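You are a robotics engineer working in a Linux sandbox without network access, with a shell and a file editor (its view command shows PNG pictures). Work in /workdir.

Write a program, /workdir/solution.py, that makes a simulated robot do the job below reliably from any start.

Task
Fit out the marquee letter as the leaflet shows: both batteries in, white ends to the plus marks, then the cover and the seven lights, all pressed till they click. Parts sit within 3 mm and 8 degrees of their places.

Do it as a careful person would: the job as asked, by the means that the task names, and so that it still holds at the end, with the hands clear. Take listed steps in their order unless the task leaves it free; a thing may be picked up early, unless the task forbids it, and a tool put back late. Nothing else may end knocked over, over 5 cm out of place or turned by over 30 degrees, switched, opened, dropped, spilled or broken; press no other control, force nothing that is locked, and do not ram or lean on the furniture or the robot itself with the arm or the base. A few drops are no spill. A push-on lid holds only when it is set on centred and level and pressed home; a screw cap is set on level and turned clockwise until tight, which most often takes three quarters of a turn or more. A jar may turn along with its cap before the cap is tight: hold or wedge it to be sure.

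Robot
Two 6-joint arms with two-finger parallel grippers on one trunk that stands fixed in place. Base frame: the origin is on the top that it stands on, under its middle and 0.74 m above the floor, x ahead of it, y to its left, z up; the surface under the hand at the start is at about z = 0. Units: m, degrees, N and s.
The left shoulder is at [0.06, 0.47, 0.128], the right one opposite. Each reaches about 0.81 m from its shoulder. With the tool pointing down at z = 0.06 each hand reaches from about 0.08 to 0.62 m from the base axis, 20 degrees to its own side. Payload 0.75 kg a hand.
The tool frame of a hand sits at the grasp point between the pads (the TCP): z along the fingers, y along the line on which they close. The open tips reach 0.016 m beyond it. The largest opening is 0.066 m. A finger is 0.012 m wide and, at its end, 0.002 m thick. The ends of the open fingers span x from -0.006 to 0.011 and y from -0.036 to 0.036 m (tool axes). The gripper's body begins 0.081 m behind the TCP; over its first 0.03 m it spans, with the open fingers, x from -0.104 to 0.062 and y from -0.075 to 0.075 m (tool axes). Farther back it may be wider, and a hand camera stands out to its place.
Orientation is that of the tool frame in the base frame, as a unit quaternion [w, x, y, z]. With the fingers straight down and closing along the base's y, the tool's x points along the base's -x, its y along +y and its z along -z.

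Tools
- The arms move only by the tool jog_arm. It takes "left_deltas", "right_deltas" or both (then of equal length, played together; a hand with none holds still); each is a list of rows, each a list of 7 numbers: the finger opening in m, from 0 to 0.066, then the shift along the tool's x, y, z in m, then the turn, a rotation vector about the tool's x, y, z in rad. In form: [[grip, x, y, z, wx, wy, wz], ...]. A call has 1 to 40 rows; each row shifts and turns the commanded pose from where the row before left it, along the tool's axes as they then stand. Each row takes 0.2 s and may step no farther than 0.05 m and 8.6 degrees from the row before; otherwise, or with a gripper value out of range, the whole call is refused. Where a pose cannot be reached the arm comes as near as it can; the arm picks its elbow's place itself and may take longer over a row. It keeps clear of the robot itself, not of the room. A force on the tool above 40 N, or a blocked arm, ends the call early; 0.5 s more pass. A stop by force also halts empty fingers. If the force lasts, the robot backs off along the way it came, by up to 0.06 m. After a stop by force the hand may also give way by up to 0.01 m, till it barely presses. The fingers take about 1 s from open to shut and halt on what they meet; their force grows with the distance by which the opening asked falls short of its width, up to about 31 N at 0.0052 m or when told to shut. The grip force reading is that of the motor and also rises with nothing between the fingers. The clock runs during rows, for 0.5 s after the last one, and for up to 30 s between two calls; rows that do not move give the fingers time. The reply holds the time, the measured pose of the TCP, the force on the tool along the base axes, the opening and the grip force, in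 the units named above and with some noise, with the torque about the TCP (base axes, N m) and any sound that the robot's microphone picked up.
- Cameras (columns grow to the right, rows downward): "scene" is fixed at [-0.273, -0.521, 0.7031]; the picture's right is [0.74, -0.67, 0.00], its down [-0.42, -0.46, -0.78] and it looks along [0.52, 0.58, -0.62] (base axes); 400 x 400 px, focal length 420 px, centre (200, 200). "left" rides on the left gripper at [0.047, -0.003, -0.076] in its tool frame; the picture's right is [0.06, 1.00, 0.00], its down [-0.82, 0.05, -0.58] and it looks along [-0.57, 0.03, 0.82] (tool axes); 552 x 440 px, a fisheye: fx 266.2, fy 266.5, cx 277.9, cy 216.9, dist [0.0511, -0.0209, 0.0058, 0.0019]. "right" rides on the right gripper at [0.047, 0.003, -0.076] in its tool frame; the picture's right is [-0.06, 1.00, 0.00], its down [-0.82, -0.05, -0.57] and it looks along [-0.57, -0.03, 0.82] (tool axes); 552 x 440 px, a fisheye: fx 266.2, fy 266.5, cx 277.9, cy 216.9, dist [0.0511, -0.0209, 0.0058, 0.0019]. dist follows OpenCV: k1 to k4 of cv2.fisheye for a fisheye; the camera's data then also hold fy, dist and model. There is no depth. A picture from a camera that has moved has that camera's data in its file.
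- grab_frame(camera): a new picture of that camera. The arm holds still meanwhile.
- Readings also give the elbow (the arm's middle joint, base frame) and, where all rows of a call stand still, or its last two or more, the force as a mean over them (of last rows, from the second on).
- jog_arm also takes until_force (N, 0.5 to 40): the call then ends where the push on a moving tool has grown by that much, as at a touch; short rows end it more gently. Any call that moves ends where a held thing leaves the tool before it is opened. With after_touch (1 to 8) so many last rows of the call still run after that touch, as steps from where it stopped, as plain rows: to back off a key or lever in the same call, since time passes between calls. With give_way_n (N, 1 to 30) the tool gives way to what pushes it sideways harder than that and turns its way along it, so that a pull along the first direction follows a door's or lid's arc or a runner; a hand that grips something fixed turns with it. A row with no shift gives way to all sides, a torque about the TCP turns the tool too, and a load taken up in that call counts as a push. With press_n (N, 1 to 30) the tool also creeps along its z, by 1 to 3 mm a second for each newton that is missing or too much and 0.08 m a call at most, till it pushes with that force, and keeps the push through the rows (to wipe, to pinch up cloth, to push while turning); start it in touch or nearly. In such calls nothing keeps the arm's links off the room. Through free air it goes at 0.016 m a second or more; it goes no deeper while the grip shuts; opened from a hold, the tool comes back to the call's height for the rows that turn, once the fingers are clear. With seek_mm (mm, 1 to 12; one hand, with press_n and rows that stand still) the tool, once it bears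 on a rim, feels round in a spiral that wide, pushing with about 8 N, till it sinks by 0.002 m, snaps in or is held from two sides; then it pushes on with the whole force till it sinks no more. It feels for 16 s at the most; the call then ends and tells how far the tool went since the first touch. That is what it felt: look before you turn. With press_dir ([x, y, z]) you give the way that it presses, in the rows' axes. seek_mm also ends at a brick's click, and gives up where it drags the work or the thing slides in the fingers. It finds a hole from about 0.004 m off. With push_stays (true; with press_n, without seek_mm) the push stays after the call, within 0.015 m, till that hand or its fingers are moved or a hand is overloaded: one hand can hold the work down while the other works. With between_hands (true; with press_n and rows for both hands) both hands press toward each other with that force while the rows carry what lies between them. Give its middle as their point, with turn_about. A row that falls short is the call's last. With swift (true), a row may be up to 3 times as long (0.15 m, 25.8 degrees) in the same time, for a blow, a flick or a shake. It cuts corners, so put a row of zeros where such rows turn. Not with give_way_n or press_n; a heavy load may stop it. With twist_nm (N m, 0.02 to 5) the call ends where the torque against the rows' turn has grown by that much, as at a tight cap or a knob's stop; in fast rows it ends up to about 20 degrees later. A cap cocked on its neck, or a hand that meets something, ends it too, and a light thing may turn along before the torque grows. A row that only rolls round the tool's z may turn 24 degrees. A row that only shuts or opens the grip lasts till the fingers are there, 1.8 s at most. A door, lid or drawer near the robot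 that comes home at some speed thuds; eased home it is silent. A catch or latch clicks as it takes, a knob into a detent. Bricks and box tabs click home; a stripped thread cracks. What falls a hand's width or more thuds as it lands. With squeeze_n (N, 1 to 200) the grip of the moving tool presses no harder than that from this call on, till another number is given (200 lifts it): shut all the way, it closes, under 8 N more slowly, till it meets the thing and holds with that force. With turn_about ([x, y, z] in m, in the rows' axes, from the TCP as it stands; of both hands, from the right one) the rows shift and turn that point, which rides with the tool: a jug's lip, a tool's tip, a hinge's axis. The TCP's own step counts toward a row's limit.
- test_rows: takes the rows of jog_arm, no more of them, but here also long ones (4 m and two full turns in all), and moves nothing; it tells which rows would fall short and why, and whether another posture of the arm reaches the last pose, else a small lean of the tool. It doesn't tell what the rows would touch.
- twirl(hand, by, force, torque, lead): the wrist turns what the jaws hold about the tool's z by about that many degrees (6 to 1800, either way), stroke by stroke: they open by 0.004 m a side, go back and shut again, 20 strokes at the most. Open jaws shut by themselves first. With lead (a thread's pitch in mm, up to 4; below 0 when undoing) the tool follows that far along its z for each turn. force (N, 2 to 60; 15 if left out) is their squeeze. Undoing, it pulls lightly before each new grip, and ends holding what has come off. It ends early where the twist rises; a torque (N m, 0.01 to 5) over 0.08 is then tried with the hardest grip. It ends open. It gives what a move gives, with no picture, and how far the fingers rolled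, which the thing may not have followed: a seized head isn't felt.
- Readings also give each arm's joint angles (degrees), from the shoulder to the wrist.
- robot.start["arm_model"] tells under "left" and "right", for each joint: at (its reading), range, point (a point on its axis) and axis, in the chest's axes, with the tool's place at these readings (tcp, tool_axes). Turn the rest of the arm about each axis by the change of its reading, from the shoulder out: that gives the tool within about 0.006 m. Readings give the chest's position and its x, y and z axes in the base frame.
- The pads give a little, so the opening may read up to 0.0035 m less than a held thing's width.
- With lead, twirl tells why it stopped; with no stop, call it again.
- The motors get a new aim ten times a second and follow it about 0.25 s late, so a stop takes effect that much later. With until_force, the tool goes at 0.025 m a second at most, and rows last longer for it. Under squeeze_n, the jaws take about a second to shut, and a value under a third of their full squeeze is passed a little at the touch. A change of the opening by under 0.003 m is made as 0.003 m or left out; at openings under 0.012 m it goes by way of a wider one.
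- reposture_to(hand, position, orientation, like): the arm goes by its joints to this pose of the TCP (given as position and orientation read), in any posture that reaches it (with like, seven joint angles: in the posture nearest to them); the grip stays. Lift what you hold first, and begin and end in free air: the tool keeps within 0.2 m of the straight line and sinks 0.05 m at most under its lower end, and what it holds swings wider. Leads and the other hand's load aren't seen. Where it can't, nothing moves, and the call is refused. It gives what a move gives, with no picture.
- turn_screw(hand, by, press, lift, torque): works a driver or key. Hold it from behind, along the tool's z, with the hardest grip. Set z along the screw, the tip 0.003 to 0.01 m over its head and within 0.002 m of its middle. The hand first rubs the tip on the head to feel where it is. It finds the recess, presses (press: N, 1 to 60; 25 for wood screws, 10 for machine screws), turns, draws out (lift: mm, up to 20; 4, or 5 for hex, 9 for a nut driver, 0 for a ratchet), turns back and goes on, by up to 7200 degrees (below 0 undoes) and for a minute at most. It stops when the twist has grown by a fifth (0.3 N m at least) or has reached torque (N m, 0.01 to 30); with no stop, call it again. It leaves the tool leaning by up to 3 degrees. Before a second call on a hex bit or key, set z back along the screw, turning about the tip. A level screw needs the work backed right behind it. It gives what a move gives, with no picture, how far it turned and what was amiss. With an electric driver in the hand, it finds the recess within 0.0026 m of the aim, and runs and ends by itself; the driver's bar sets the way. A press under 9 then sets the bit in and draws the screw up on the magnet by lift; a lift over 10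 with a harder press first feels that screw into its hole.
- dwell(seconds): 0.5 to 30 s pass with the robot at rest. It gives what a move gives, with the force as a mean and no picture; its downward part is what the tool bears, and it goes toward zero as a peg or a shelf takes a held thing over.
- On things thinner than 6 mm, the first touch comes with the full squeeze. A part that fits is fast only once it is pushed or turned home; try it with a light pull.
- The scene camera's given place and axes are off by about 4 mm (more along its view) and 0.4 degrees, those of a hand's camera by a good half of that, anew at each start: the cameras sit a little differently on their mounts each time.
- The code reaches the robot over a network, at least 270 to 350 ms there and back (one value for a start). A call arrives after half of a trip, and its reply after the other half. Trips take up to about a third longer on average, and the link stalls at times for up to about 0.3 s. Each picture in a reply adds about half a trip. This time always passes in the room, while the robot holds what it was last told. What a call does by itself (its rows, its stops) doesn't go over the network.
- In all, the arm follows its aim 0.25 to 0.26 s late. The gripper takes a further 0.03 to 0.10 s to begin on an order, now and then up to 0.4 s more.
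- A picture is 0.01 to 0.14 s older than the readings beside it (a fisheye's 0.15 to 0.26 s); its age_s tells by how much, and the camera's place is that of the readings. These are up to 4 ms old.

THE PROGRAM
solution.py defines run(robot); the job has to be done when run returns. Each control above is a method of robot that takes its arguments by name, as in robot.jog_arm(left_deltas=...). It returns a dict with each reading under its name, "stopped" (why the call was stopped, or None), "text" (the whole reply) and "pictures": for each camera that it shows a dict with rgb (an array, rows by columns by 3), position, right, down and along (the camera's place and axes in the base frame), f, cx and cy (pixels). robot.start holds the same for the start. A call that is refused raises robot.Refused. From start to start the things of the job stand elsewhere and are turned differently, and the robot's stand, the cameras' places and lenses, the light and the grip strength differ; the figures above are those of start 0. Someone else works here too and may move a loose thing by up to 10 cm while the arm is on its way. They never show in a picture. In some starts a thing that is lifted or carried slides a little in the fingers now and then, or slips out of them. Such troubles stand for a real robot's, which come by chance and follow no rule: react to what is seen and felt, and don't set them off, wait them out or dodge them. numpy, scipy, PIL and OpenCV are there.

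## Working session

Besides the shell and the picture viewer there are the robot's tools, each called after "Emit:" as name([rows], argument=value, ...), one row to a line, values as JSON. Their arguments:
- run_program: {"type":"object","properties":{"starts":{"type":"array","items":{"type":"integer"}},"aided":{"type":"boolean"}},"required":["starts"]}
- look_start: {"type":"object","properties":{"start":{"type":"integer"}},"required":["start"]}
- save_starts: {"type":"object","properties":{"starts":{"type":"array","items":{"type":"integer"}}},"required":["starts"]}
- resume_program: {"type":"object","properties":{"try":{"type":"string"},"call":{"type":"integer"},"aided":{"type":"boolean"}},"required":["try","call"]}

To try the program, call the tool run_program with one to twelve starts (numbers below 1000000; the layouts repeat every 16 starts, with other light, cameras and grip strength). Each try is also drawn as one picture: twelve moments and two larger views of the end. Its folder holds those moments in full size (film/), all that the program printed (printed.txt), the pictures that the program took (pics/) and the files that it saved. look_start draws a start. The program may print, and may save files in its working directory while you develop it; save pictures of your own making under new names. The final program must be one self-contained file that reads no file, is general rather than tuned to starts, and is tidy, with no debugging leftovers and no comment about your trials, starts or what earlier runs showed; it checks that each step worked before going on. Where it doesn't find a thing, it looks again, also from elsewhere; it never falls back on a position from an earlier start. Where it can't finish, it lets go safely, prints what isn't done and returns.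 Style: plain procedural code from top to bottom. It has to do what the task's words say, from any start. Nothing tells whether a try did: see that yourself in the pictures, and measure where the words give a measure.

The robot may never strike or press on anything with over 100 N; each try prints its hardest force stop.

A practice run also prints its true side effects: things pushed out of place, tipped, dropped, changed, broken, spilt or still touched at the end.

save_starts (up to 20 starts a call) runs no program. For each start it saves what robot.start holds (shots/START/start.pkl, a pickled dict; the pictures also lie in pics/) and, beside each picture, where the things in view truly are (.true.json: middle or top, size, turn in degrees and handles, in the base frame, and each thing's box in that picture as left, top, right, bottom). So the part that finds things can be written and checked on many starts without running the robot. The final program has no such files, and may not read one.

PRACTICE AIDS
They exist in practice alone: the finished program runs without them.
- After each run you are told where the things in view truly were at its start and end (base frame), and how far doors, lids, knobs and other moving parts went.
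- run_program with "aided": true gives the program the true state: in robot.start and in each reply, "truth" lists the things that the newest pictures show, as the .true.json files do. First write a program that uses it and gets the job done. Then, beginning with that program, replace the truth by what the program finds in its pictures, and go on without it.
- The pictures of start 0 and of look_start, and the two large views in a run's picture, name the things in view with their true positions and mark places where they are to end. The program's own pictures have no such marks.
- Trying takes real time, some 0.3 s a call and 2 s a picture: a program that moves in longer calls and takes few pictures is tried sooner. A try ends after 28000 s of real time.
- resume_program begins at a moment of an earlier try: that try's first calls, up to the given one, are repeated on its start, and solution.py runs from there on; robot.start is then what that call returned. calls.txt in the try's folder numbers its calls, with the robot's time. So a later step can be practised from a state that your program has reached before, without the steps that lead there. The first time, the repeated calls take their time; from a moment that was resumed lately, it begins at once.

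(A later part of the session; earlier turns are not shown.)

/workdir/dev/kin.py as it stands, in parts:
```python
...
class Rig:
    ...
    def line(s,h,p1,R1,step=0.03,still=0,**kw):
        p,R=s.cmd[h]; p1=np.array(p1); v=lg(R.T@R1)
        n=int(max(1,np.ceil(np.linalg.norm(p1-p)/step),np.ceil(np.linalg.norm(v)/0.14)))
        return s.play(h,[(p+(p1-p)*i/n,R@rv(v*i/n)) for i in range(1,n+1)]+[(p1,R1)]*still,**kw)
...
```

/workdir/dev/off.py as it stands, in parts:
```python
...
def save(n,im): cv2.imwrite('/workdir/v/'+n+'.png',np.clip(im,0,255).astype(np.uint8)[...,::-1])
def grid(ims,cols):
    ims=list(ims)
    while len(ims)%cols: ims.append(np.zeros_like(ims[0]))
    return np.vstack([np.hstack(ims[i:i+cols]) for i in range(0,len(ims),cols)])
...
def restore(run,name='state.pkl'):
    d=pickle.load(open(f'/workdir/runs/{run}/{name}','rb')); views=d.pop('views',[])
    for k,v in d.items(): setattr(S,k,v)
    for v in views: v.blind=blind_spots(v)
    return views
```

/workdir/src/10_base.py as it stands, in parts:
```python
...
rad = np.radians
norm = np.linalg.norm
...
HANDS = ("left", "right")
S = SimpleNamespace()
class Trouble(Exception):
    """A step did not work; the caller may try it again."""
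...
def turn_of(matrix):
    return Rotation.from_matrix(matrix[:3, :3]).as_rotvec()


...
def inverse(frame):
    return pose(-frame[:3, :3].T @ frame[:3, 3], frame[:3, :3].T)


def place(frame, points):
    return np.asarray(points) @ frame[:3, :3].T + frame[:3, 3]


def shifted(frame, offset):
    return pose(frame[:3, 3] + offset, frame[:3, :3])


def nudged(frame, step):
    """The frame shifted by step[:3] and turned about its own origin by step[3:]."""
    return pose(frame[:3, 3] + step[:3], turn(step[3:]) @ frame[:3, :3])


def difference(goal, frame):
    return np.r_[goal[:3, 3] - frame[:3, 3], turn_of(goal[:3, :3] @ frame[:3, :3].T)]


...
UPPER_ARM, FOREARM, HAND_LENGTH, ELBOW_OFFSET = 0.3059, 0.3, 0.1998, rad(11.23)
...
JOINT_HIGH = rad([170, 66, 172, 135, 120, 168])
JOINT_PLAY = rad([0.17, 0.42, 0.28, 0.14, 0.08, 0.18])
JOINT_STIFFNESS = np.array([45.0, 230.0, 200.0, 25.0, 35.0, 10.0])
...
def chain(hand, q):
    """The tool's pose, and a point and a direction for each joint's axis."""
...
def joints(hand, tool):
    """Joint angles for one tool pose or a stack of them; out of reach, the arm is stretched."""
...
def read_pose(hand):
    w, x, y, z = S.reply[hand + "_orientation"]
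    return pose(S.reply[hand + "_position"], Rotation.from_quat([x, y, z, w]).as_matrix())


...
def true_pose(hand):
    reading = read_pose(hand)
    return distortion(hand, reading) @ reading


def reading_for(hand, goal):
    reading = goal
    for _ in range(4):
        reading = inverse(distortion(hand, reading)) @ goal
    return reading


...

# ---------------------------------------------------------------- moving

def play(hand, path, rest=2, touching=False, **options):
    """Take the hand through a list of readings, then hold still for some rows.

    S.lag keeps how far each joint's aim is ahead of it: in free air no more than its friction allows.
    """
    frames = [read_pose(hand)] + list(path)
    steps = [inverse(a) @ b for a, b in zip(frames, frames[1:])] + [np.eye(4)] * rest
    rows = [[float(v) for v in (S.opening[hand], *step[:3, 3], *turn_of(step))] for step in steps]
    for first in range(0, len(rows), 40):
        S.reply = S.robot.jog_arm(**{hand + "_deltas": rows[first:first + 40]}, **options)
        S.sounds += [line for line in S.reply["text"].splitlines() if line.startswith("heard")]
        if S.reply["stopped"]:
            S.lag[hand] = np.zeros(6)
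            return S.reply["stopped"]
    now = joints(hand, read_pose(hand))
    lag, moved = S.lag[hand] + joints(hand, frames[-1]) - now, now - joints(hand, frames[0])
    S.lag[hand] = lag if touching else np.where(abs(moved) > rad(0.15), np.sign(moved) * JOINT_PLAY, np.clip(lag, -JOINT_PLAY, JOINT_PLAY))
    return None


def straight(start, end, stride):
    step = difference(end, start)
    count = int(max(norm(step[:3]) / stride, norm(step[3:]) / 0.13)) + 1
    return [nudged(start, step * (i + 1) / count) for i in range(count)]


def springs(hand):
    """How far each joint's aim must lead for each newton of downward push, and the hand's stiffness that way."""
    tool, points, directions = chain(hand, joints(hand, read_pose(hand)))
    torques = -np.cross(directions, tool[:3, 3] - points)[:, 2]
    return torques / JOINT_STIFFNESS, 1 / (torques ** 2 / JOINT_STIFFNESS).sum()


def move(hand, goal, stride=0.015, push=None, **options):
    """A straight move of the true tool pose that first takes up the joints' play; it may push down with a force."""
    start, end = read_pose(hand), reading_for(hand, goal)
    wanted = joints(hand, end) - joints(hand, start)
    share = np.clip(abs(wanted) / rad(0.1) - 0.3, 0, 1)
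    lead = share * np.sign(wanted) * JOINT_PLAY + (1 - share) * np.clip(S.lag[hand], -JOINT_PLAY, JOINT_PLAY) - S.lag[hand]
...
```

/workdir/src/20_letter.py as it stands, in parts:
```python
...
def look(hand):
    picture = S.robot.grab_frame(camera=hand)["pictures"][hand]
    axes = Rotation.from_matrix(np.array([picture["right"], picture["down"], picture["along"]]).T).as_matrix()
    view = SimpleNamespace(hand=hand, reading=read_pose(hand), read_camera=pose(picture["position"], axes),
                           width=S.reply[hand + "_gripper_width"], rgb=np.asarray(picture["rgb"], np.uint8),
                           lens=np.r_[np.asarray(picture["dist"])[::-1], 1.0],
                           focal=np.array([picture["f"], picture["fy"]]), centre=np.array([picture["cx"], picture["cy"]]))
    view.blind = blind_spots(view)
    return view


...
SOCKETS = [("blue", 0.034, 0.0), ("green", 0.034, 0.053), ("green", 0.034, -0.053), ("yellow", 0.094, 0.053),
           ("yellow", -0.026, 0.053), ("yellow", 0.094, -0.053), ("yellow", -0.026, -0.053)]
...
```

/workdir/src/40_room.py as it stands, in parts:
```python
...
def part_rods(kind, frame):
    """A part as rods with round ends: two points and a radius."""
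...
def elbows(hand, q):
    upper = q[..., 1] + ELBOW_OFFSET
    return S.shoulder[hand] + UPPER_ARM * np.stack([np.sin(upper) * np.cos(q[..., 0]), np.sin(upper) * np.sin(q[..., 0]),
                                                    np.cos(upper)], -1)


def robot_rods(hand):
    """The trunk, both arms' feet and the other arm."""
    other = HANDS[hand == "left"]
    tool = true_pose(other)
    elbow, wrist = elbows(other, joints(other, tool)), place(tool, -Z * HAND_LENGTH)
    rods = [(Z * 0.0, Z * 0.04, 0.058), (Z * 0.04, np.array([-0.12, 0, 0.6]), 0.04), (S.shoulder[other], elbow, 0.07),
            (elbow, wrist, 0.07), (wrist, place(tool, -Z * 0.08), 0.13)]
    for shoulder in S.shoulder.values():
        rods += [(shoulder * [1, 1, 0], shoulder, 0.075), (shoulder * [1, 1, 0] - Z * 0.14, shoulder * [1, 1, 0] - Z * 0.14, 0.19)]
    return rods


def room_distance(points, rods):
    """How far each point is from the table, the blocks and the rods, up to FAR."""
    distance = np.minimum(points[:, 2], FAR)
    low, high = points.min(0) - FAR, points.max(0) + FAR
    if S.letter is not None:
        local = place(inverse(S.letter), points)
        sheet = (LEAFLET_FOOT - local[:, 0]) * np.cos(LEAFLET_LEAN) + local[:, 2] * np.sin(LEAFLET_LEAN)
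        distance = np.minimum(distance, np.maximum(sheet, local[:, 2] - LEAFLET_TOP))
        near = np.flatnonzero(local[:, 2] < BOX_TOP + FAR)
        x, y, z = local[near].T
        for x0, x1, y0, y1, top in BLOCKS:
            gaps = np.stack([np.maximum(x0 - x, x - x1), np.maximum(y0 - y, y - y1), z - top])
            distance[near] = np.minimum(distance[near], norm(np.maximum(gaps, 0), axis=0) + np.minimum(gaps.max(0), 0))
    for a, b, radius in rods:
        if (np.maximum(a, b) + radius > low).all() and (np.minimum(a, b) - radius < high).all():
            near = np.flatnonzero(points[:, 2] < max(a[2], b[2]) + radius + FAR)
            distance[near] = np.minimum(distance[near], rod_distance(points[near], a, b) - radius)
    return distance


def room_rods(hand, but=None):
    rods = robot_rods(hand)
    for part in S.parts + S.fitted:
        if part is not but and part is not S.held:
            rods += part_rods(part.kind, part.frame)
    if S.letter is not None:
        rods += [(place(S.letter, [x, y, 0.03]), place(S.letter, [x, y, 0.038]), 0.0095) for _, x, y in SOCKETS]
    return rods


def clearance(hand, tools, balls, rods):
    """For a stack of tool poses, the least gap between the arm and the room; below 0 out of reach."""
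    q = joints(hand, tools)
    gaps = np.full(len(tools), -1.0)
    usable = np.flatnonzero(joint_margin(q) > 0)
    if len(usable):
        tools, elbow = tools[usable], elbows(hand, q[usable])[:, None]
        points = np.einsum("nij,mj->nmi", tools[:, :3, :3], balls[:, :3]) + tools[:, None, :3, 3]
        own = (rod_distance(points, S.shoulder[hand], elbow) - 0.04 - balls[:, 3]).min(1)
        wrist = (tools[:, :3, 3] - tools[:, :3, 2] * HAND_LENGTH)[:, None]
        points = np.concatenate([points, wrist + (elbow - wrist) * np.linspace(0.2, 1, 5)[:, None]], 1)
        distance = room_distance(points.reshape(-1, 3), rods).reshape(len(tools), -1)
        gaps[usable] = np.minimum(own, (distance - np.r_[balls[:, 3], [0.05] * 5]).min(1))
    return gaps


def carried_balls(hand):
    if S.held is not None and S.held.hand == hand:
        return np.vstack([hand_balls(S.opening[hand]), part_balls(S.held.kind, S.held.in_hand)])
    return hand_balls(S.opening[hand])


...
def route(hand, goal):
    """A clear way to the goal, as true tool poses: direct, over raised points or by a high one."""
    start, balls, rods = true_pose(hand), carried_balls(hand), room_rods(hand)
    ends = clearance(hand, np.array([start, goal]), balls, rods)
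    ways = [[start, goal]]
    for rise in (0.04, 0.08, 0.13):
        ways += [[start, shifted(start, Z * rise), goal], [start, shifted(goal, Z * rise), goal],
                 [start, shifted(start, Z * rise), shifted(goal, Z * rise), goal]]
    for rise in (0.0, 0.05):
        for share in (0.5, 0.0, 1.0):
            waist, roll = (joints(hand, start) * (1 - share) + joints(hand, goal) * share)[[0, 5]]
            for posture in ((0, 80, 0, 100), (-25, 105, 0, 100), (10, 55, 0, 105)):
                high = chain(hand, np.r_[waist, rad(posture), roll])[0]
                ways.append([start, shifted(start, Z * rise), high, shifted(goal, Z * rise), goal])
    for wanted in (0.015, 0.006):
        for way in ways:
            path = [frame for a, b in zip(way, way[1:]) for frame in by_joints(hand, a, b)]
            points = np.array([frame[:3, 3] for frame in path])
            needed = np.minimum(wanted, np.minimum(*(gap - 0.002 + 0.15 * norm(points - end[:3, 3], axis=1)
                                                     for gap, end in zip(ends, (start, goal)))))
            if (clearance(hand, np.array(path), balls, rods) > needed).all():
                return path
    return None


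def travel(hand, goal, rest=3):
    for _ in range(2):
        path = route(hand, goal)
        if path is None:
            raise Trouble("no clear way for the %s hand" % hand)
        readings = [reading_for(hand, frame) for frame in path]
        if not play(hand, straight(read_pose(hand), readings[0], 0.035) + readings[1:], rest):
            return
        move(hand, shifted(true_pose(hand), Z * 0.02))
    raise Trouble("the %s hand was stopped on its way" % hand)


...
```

Emit:
resume_program(try="010_start1", call=61)

```text
start 1: the program ran to its end; ended at 273 s after 77 calls; force stops 0; side effects: none; picture: runs/014_start1/film.png
truly, at the start (base frame, m): purple battery middle [0.288, 0.248, 0.018], turned 97.0 degrees; purple battery middle [0.287, 0.13, 0.018], turned -113.0 degrees; battery cover middle [0.358, 0.214, 0.021], turned 39.0 degrees; yellow globe light middle [0.315, -0.26, 0.02], turned 83.0 degrees; yellow globe light middle [0.319, -0.169, 0.02], turned -136.0 degrees; yellow globe light middle [0.235, -0.218, 0.032], turned -90.0 degrees; yellow globe light middle [0.132, -0.29, 0.009], turned 171.0 degrees; green globe light middle [0.367, -0.273, 0.02], turned 116.0 degrees; green globe light middle [0.182, -0.174, 0.02], turned 71.0 degrees; blue globe light middle [0.38, -0.124, 0.02], turned 46.0 degrees; red marquee letter middle [0.292, 0.0, 0.034], turned -90.0 degrees; marquee work board middle [0.293, 0.0, 0.012], turned -90.0 degrees; marquee leaflet middle [0.575, -0.084, 0.133], turned -93.0 degrees
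truly, at the end (base frame, m): purple battery middle [0.288, 0.248, 0.018], turned 97.0 degrees; purple battery middle [0.287, 0.13, 0.018], turned -113.0 degrees; battery cover middle [0.358, 0.214, 0.021], turned 39.0 degrees; yellow globe light middle [0.315, -0.26, 0.02], turned 83.0 degrees; yellow globe light middle [0.319, -0.169, 0.02], turned -136.0 degrees; yellow globe light middle [0.235, -0.218, 0.032], turned -90.0 degrees; yellow globe light middle [0.132, -0.29, 0.009], turned 171.0 degrees; green globe light middle [0.367, -0.273, 0.02], turned 116.0 degrees; green globe light middle [0.182, -0.174, 0.02], turned 71.0 degrees; blue globe light middle [0.38, -0.124, 0.02], turned 46.0 degrees; red marquee letter middle [0.292, 0.0, 0.034], turned -90.0 degrees; marquee work board middle [0.293, 0.0, 0.012], turned -90.0 degrees; marquee leaflet middle [0.575, -0.084, 0.133], turned -93.0 degrees
```

```bash
cd /workdir; cat runs/014*/out.txt
```

```text
zero mean [ 0.13 -0.03  0.24] std [0.05 0.03 0.05] dq std [0.01 0.05 0.06 0.01 0.08 0.01]
[[ 0.09  0.14  0.23  0.09  0.09]
 [-0.06  0.03 -0.02 -0.06 -0.06]
 [ 0.2   0.3   0.29  0.2   0.2 ]]
[[-0.01 -0.02 -0.03  0.1  -0.01]
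 [ 0.05  0.08  0.1  -0.08  0.05]
 [-0.04 -0.06 -0.06  0.14 -0.04]]
1mm mean [-0.02 -0.07  0.95] std [0.35 0.21 0.63] dq std [0.05 0.04 0.12 0.08 0.12 0.08]
[[-0.4   0.26 -0.21 -0.35  0.36  0.45 -0.31  0.58 -0.01  0.   -0.45  0.36 -0.21 -0.39]
 [-0.12 -0.06 -0.01 -0.51  0.35 -0.18 -0.17  0.34 -0.15 -0.01 -0.21 -0.12 -0.   -0.14]
 [ 0.31  1.39  0.51  1.19  1.2   2.08  0.3   1.    1.8   0.2   0.2   1.79  0.41  0.91]]
[[-0.04  0.05  0.05  0.06  0.    0.04  0.01 -0.04 -0.01  0.07 -0.02  0.05  0.05  0.04]
 [ 0.11  0.21  0.04  0.16  0.23  0.35  0.05  0.24  0.36 -0.04  0.07  0.28  0.02  0.12]
 [-0.26 -0.16 -0.09 -0.31 -0.14 -0.3  -0.15 -0.11 -0.44  0.07 -0.23 -0.24 -0.07 -0.26]]
3mm mean [ 0.05 -0.03  2.64] std [0.33 0.15 0.7 ] dq std [0.04 0.08 0.13 0.06 0.11 0.04]
[[ 0.04  0.22 -0.1  -0.33  0.63 -0.12 -0.18 -0.02  0.24 -0.31  0.72 -0.25]
 [ 0.16 -0.19 -0.11 -0.07  0.04  0.03 -0.04 -0.25  0.16 -0.08  0.24 -0.24]
 [ 2.11  3.09  2.4   1.51  3.69  2.41  1.8   3.    3.8   1.91  2.99  3.  ]]
[[ 0.03 -0.02 -0.02 -0.02  0.06 -0.01 -0.01  0.22  0.09  0.07  0.04  0.18]
 [ 0.37  0.62  0.49  0.32  0.64  0.48  0.36  0.31  0.63  0.29  0.53  0.36]
 [-0.4  -0.69 -0.63 -0.48 -0.61 -0.63 -0.51 -0.37 -0.72 -0.45 -0.48 -0.54]]
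3mm slow mean [0.01 0.02 2.91] std [0.35 0.14 0.67] dq std [0.03 0.08 0.12 0.05 0.09 0.04]
[[-0.42  0.64 -0.2   0.16 -0.2   0.09  0.25  0.14  0.11 -0.59 -0.31  0.52]
 [-0.01  0.27  0.06 -0.14 -0.17  0.12  0.27 -0.12  0.01 -0.08 -0.09  0.13]
 [ 1.31  3.7   3.11  3.19  3.2   3.6   2.8   2.4   2.7   3.81  2.4   2.69]]
[[ 0.04  0.01  0.04  0.06  0.14  0.15 -0.03  0.06  0.08  0.31  0.09  0.01]
 [ 0.2   0.69  0.54  0.54  0.45  0.51  0.58  0.39  0.43  0.36  0.36  0.51]
 [-0.34 -0.61 -0.68 -0.6  -0.59 -0.57 -0.65 -0.45 -0.51 -0.57 -0.54 -0.52]]
3mm norest mean [ 0.12 -0.03  2.74] std [0.38 0.18 0.39] dq std [0.04 0.09 0.1  0.06 0.09 0.05]
[[-0.05  0.18  0.14  0.1   0.32  0.73  0.3   0.45 -0.32 -0.44  0.61 -0.51]
 [-0.03 -0.04  0.09  0.01 -0.23  0.11  0.34 -0.18 -0.08 -0.38  0.07 -0.11]
 [ 2.4   2.6   2.8   2.8   2.79  2.69  3.31  2.49  1.8   3.    2.89  3.31]]
[[ 0.02  0.03 -0.03 -0.01  0.04  0.   -0.03  0.01  0.02  0.15  0.    0.29]
 [ 0.44  0.47  0.57  0.55  0.5   0.51  0.68  0.47  0.32  0.4   0.56  0.29]
 [-0.52 -0.49 -0.64 -0.64 -0.53 -0.42 -0.74 -0.48 -0.5  -0.64 -0.56 -0.48]]
6mm mean [ 0.13 -0.14  5.64] std [0.51 0.22 0.6 ] dq std [0.03 0.16 0.11 0.04 0.07 0.06]
[[ 0.62  0.51  0.59 -0.26  0.59 -0.8  -0.11  0.63  0.1  -0.58]
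 [-0.01 -0.17  0.13 -0.22 -0.09 -0.36 -0.18 -0.48  0.3  -0.37]
 [ 5.19  4.49  5.3   6.2   5.29  6.01  6.5   6.18  5.21  6.  ]]
[[ 0.   -0.07  0.03  0.21  0.09  0.39  0.3   0.26  0.16  0.43]
 [ 1.    0.96  0.98  0.94  0.92  0.69  0.89  0.89  0.83  0.64]
 [-1.   -1.04 -1.02 -1.22 -1.01 -1.08 -1.2  -1.06 -1.08 -1.08]]
```

```bash
cd /workdir; cp -r src /tmp/src_bak_014; python3 - <<'EOF'
import re
p='src/10_base.py'; s=open(p).read()
s=s[:s.index('# ---------------------------------------------------------------- moving')]
s=s.replace('JOINT_PLAY = rad([0.17, 0.42, 0.28, 0.14, 0.08, 0.18])','JOINT_PLAY = rad([0.5, 1.3, 0.8, 0.4, 0.3, 0.5])')
s+='''# ---------------------------------------------------------------- moving

def listen(reply):
    S.sounds += [line for line in reply["text"].splitlines() if line.startswith("heard")]
    return reply


def play(hand, readings, rest=2, **options):
    """Shift the hand's aim as from each reading to the next, then hold still for some rows."""
    steps = [inverse(a) @ b for a, b in zip(readings, readings[1:])] + [np.eye(4)] * rest
    rows = [[float(v) for v in (S.opening[hand], *step[:3, 3], *turn_of(step))] for step in steps]
    for first in range(0, len(rows), 40):
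        S.reply = listen(S.robot.jog_arm(**{hand + "_deltas": rows[first:first + 40]}, **options))
        note_reply()  #dev
        if S.held and S.held.hand == hand and S.reply[hand + "_gripper_width"] < S.held.grip - 0.003:
            kind, S.held = S.held.kind, None
            raise Trouble("the %s part slipped out of the fingers" % kind)
        if S.reply["stopped"]:
            return S.reply["stopped"]
    return None


def straight(start, end, stride=0.015):
    step = difference(end, start)
    count = int(max(norm(step[:3]) / stride, norm(step[3:]) / 0.13)) + 1
    return [nudged(start, step * i / count) for i in range(count + 1)]


def steer(hand, start, end):
    """Shift the hand's aim as from one set of joint angles to another nearby."""
    return play(hand, straight(chain(hand, start)[0], chain(hand, end)[0]))


def angles_for(hand, goal):
    return joints(hand, reading_for(hand, goal))


def back_off(hand, away):
    """Leave in a straight line, after turning the joints back through their play."""
    start = read_pose(hand)
    path = straight(start, reading_for(hand, shifted(true_pose(hand), away)), 0.01)
    lead = np.sign(joints(hand, path[1]) - joints(hand, start)) * JOINT_PLAY * [0, 1, 1, 0, 0.5, 0]
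    play(hand, straight(start, chain(hand, joints(hand, start) + lead)[0])
         + [chain(hand, joints(hand, frame) + lead)[0] for frame in path[1:]], rest=3)


def approach(hand, goal, away):
    """Come to the goal from a point away from it, in ever shorter steps; gives what is left to go.

    Each joint gets a run-up, so that none has to turn back through its play at the end.
    """
    way = angles_for(hand, goal) - angles_for(hand, shifted(goal, away))
    run_up = np.copysign(np.maximum(1.2 * JOINT_PLAY - abs(way), 0), way)
    trace = []  #dev
    for share in (0.75, 0.5, 0.3, 0.16, 0.07, 0.0):
        aim = angles_for(hand, shifted(goal, away * share)) - run_up * share
        if steer(hand, joints(hand, read_pose(hand)), aim):
            raise Trouble("the %s hand met something" % hand)
        trace.append(fmt(difference(true_pose(hand), shifted(goal, away * share))[:3], 1000))  #dev
    note('approach', ' / '.join(trace))  #dev
    return difference(goal, true_pose(hand))[:3]


def springs(hand):
    """How far each joint's aim must lead for each newton of downward push, and the hand's stiffness that way."""
    tool, points, directions = chain(hand, joints(hand, read_pose(hand)))
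    torques = -np.cross(directions, tool[:3, 3] - points)[:, 2]
    return torques / JOINT_STIFFNESS, 1 / (torques ** 2 / JOINT_STIFFNESS).sum()


def push_down(hand, goal, most):
    """Push straight down to the goal, harder step by step, till a snap is heard; then stop pushing."""
    heard, step = len(S.sounds), 0.0025
    aim, wanted, force = joints(hand, read_pose(hand)), true_pose(hand)[2, 3], 0.0
    trace = []  #dev
    while force < most and len(S.sounds) == heard and true_pose(hand)[2, 3] > goal[2, 3] - 0.004:
        height, (lead, stiffness) = true_pose(hand)[2, 3], springs(hand)
        force, wanted = max(0.0, height - wanted) * stiffness, wanted - step
        last, aim = aim, angles_for(hand, shifted(goal, Z * (height - step - goal[2, 3]))) + lead * force
        if steer(hand, last, aim):
            raise Trouble("the %s hand was stopped in a push" % hand)
        trace.append('%s F%.0f' % (fmt(difference(true_pose(hand), goal)[:3], 1000), S.reply[hand + '_contact_force'][2]))  #dev
    note('push', ' / '.join(trace), S.sounds[heard:])  #dev
    steer(hand, aim, joints(hand, read_pose(hand)) - springs(hand)[0])
    return any("snap" in sound for sound in S.sounds[heard:])


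def set_fingers(hand, opening):
    S.opening[hand] = opening
    play(hand, [], rest=4)
    return S.reply[hand + "_gripper_width"]
'''
open(p,'w').write(s)

p='src/20_letter.py'; s=open(p).read()
s=s.replace('picture = S.robot.grab_frame(camera=hand)["pictures"][hand]','picture = listen(S.robot.grab_frame(camera=hand))["pictures"][hand]')
open(p,'w').write(s)

p='src/40_room.py'; s=open(p).read()
old=s[s.index('def robot_rods(hand):'):s.index('def room_distance')]
s=s.replace(old,'''def other_arm(hand):
    other = HANDS[hand == "left"]
    tool = true_pose(other)
    elbow, wrist = elbows(other, joints(other, tool)), place(tool, -Z * HAND_LENGTH)
    return [(S.shoulder[other], elbow, 0.07), (elbow, wrist, 0.07), (wrist, place(tool, -Z * 0.08), 0.13)]


''')
old=s[s.index('def room_rods(hand, but=None):'):s.index('def clearance')]
s=s.replace(old,'''def room_rods(but=None):
    """The trunk, the arms' feet, the parts and the sockets."""
    rods = [(Z * 0.0, Z * 0.04, 0.058), (Z * 0.04, np.array([-0.12, 0, 0.6]), 0.04)]
    for shoulder in S.shoulder.values():
        foot = shoulder * [1, 1, 0]
        rods += [(foot, shoulder, 0.075), (foot - Z * 0.14, foot - Z * 0.14, 0.19)]
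    for part in S.parts + S.fitted:
        if part is not but:
            rods += part_rods(part.kind, part.frame)
    if S.letter is not None:
        rods += [(place(S.letter, [x, y, 0.03]), place(S.letter, [x, y, 0.038]), 0.0095) for _, x, y in SOCKETS]
    return rods


''')
s=s.replace('carried_balls(hand), room_rods(hand)','carried_balls(hand), room_rods() + other_arm(hand)')
s=s.replace('''straight(read_pose(hand), readings[0], 0.035) + readings[1:], rest):
            return
        move(hand, shifted(true_pose(hand), Z * 0.02))''','''straight(read_pose(hand), readings[0], 0.035) + readings[1:], rest):
            return
        back_off(hand, Z * 0.02)''')
open(p,'w').write(s)
EOF
grep -n "room_rods\|S.lag\|move(" src/*.py; cat runs/013_start1/printed.txt | head; python3 - <<'EOF'
import sys; sys.path.insert(0,'/workdir/dev')
from off import *
restore('013_start1'); K=S.keep; print([(i,k[2]) for i,k in enumerate(K)])
ims=[cv2.resize(K[i][0].rgb,None,fx=1,fy=1) for i in (8,9,10,11)]
save('a',grid(ims,2))
EOF
```

```text
src/40_room.py:100:def room_rods(but=None):
src/40_room.py:149:    start, balls, rods = true_pose(hand), carried_balls(hand), room_rods() + other_arm(hand)
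src/40_room.py:202:    return tools[clearance(hand, tools, carried_balls(hand), room_rods() + other_arm(hand)) > 0.02]
src/60_plan.py:59:    cost, rods = strain(hand, tools, False), room_rods(hand, part)
src/60_plan.py:71:    return best_tool(hand, tools, strain(hand, tools, True), width_of(part.kind) + 0.003, room_rods(hand, part),
Traceback (most recent call last):
  File "solution.py", line 6, in run
    ns['run'](harness.Logger(robot))
    ~~~~~~~~~^^^^^^^^^^^^^^^^^^^^^^^
  File "/workdir/runs/013_start1/prog_src.py", line 1177, in run
    g=plan_grasp([p for p in S.parts if p.kind==kind],[S.letter@F]); print('=====',kind,g.hand,g.cost,S.robot.n)
[(0, 'battery'), (1, 'battery'), (2, 'battery'), (3, 'battery'), (4, 'battery'), (5, 'battery'), (6, 'battery'), (7, 'battery'), (8, 'cover'), (9, 'cover'), (10, 'cover'), (11, 'cover'), (12, 'blue'), (13, 'blue'), (14, 'blue'), (15, 'blue')]
```

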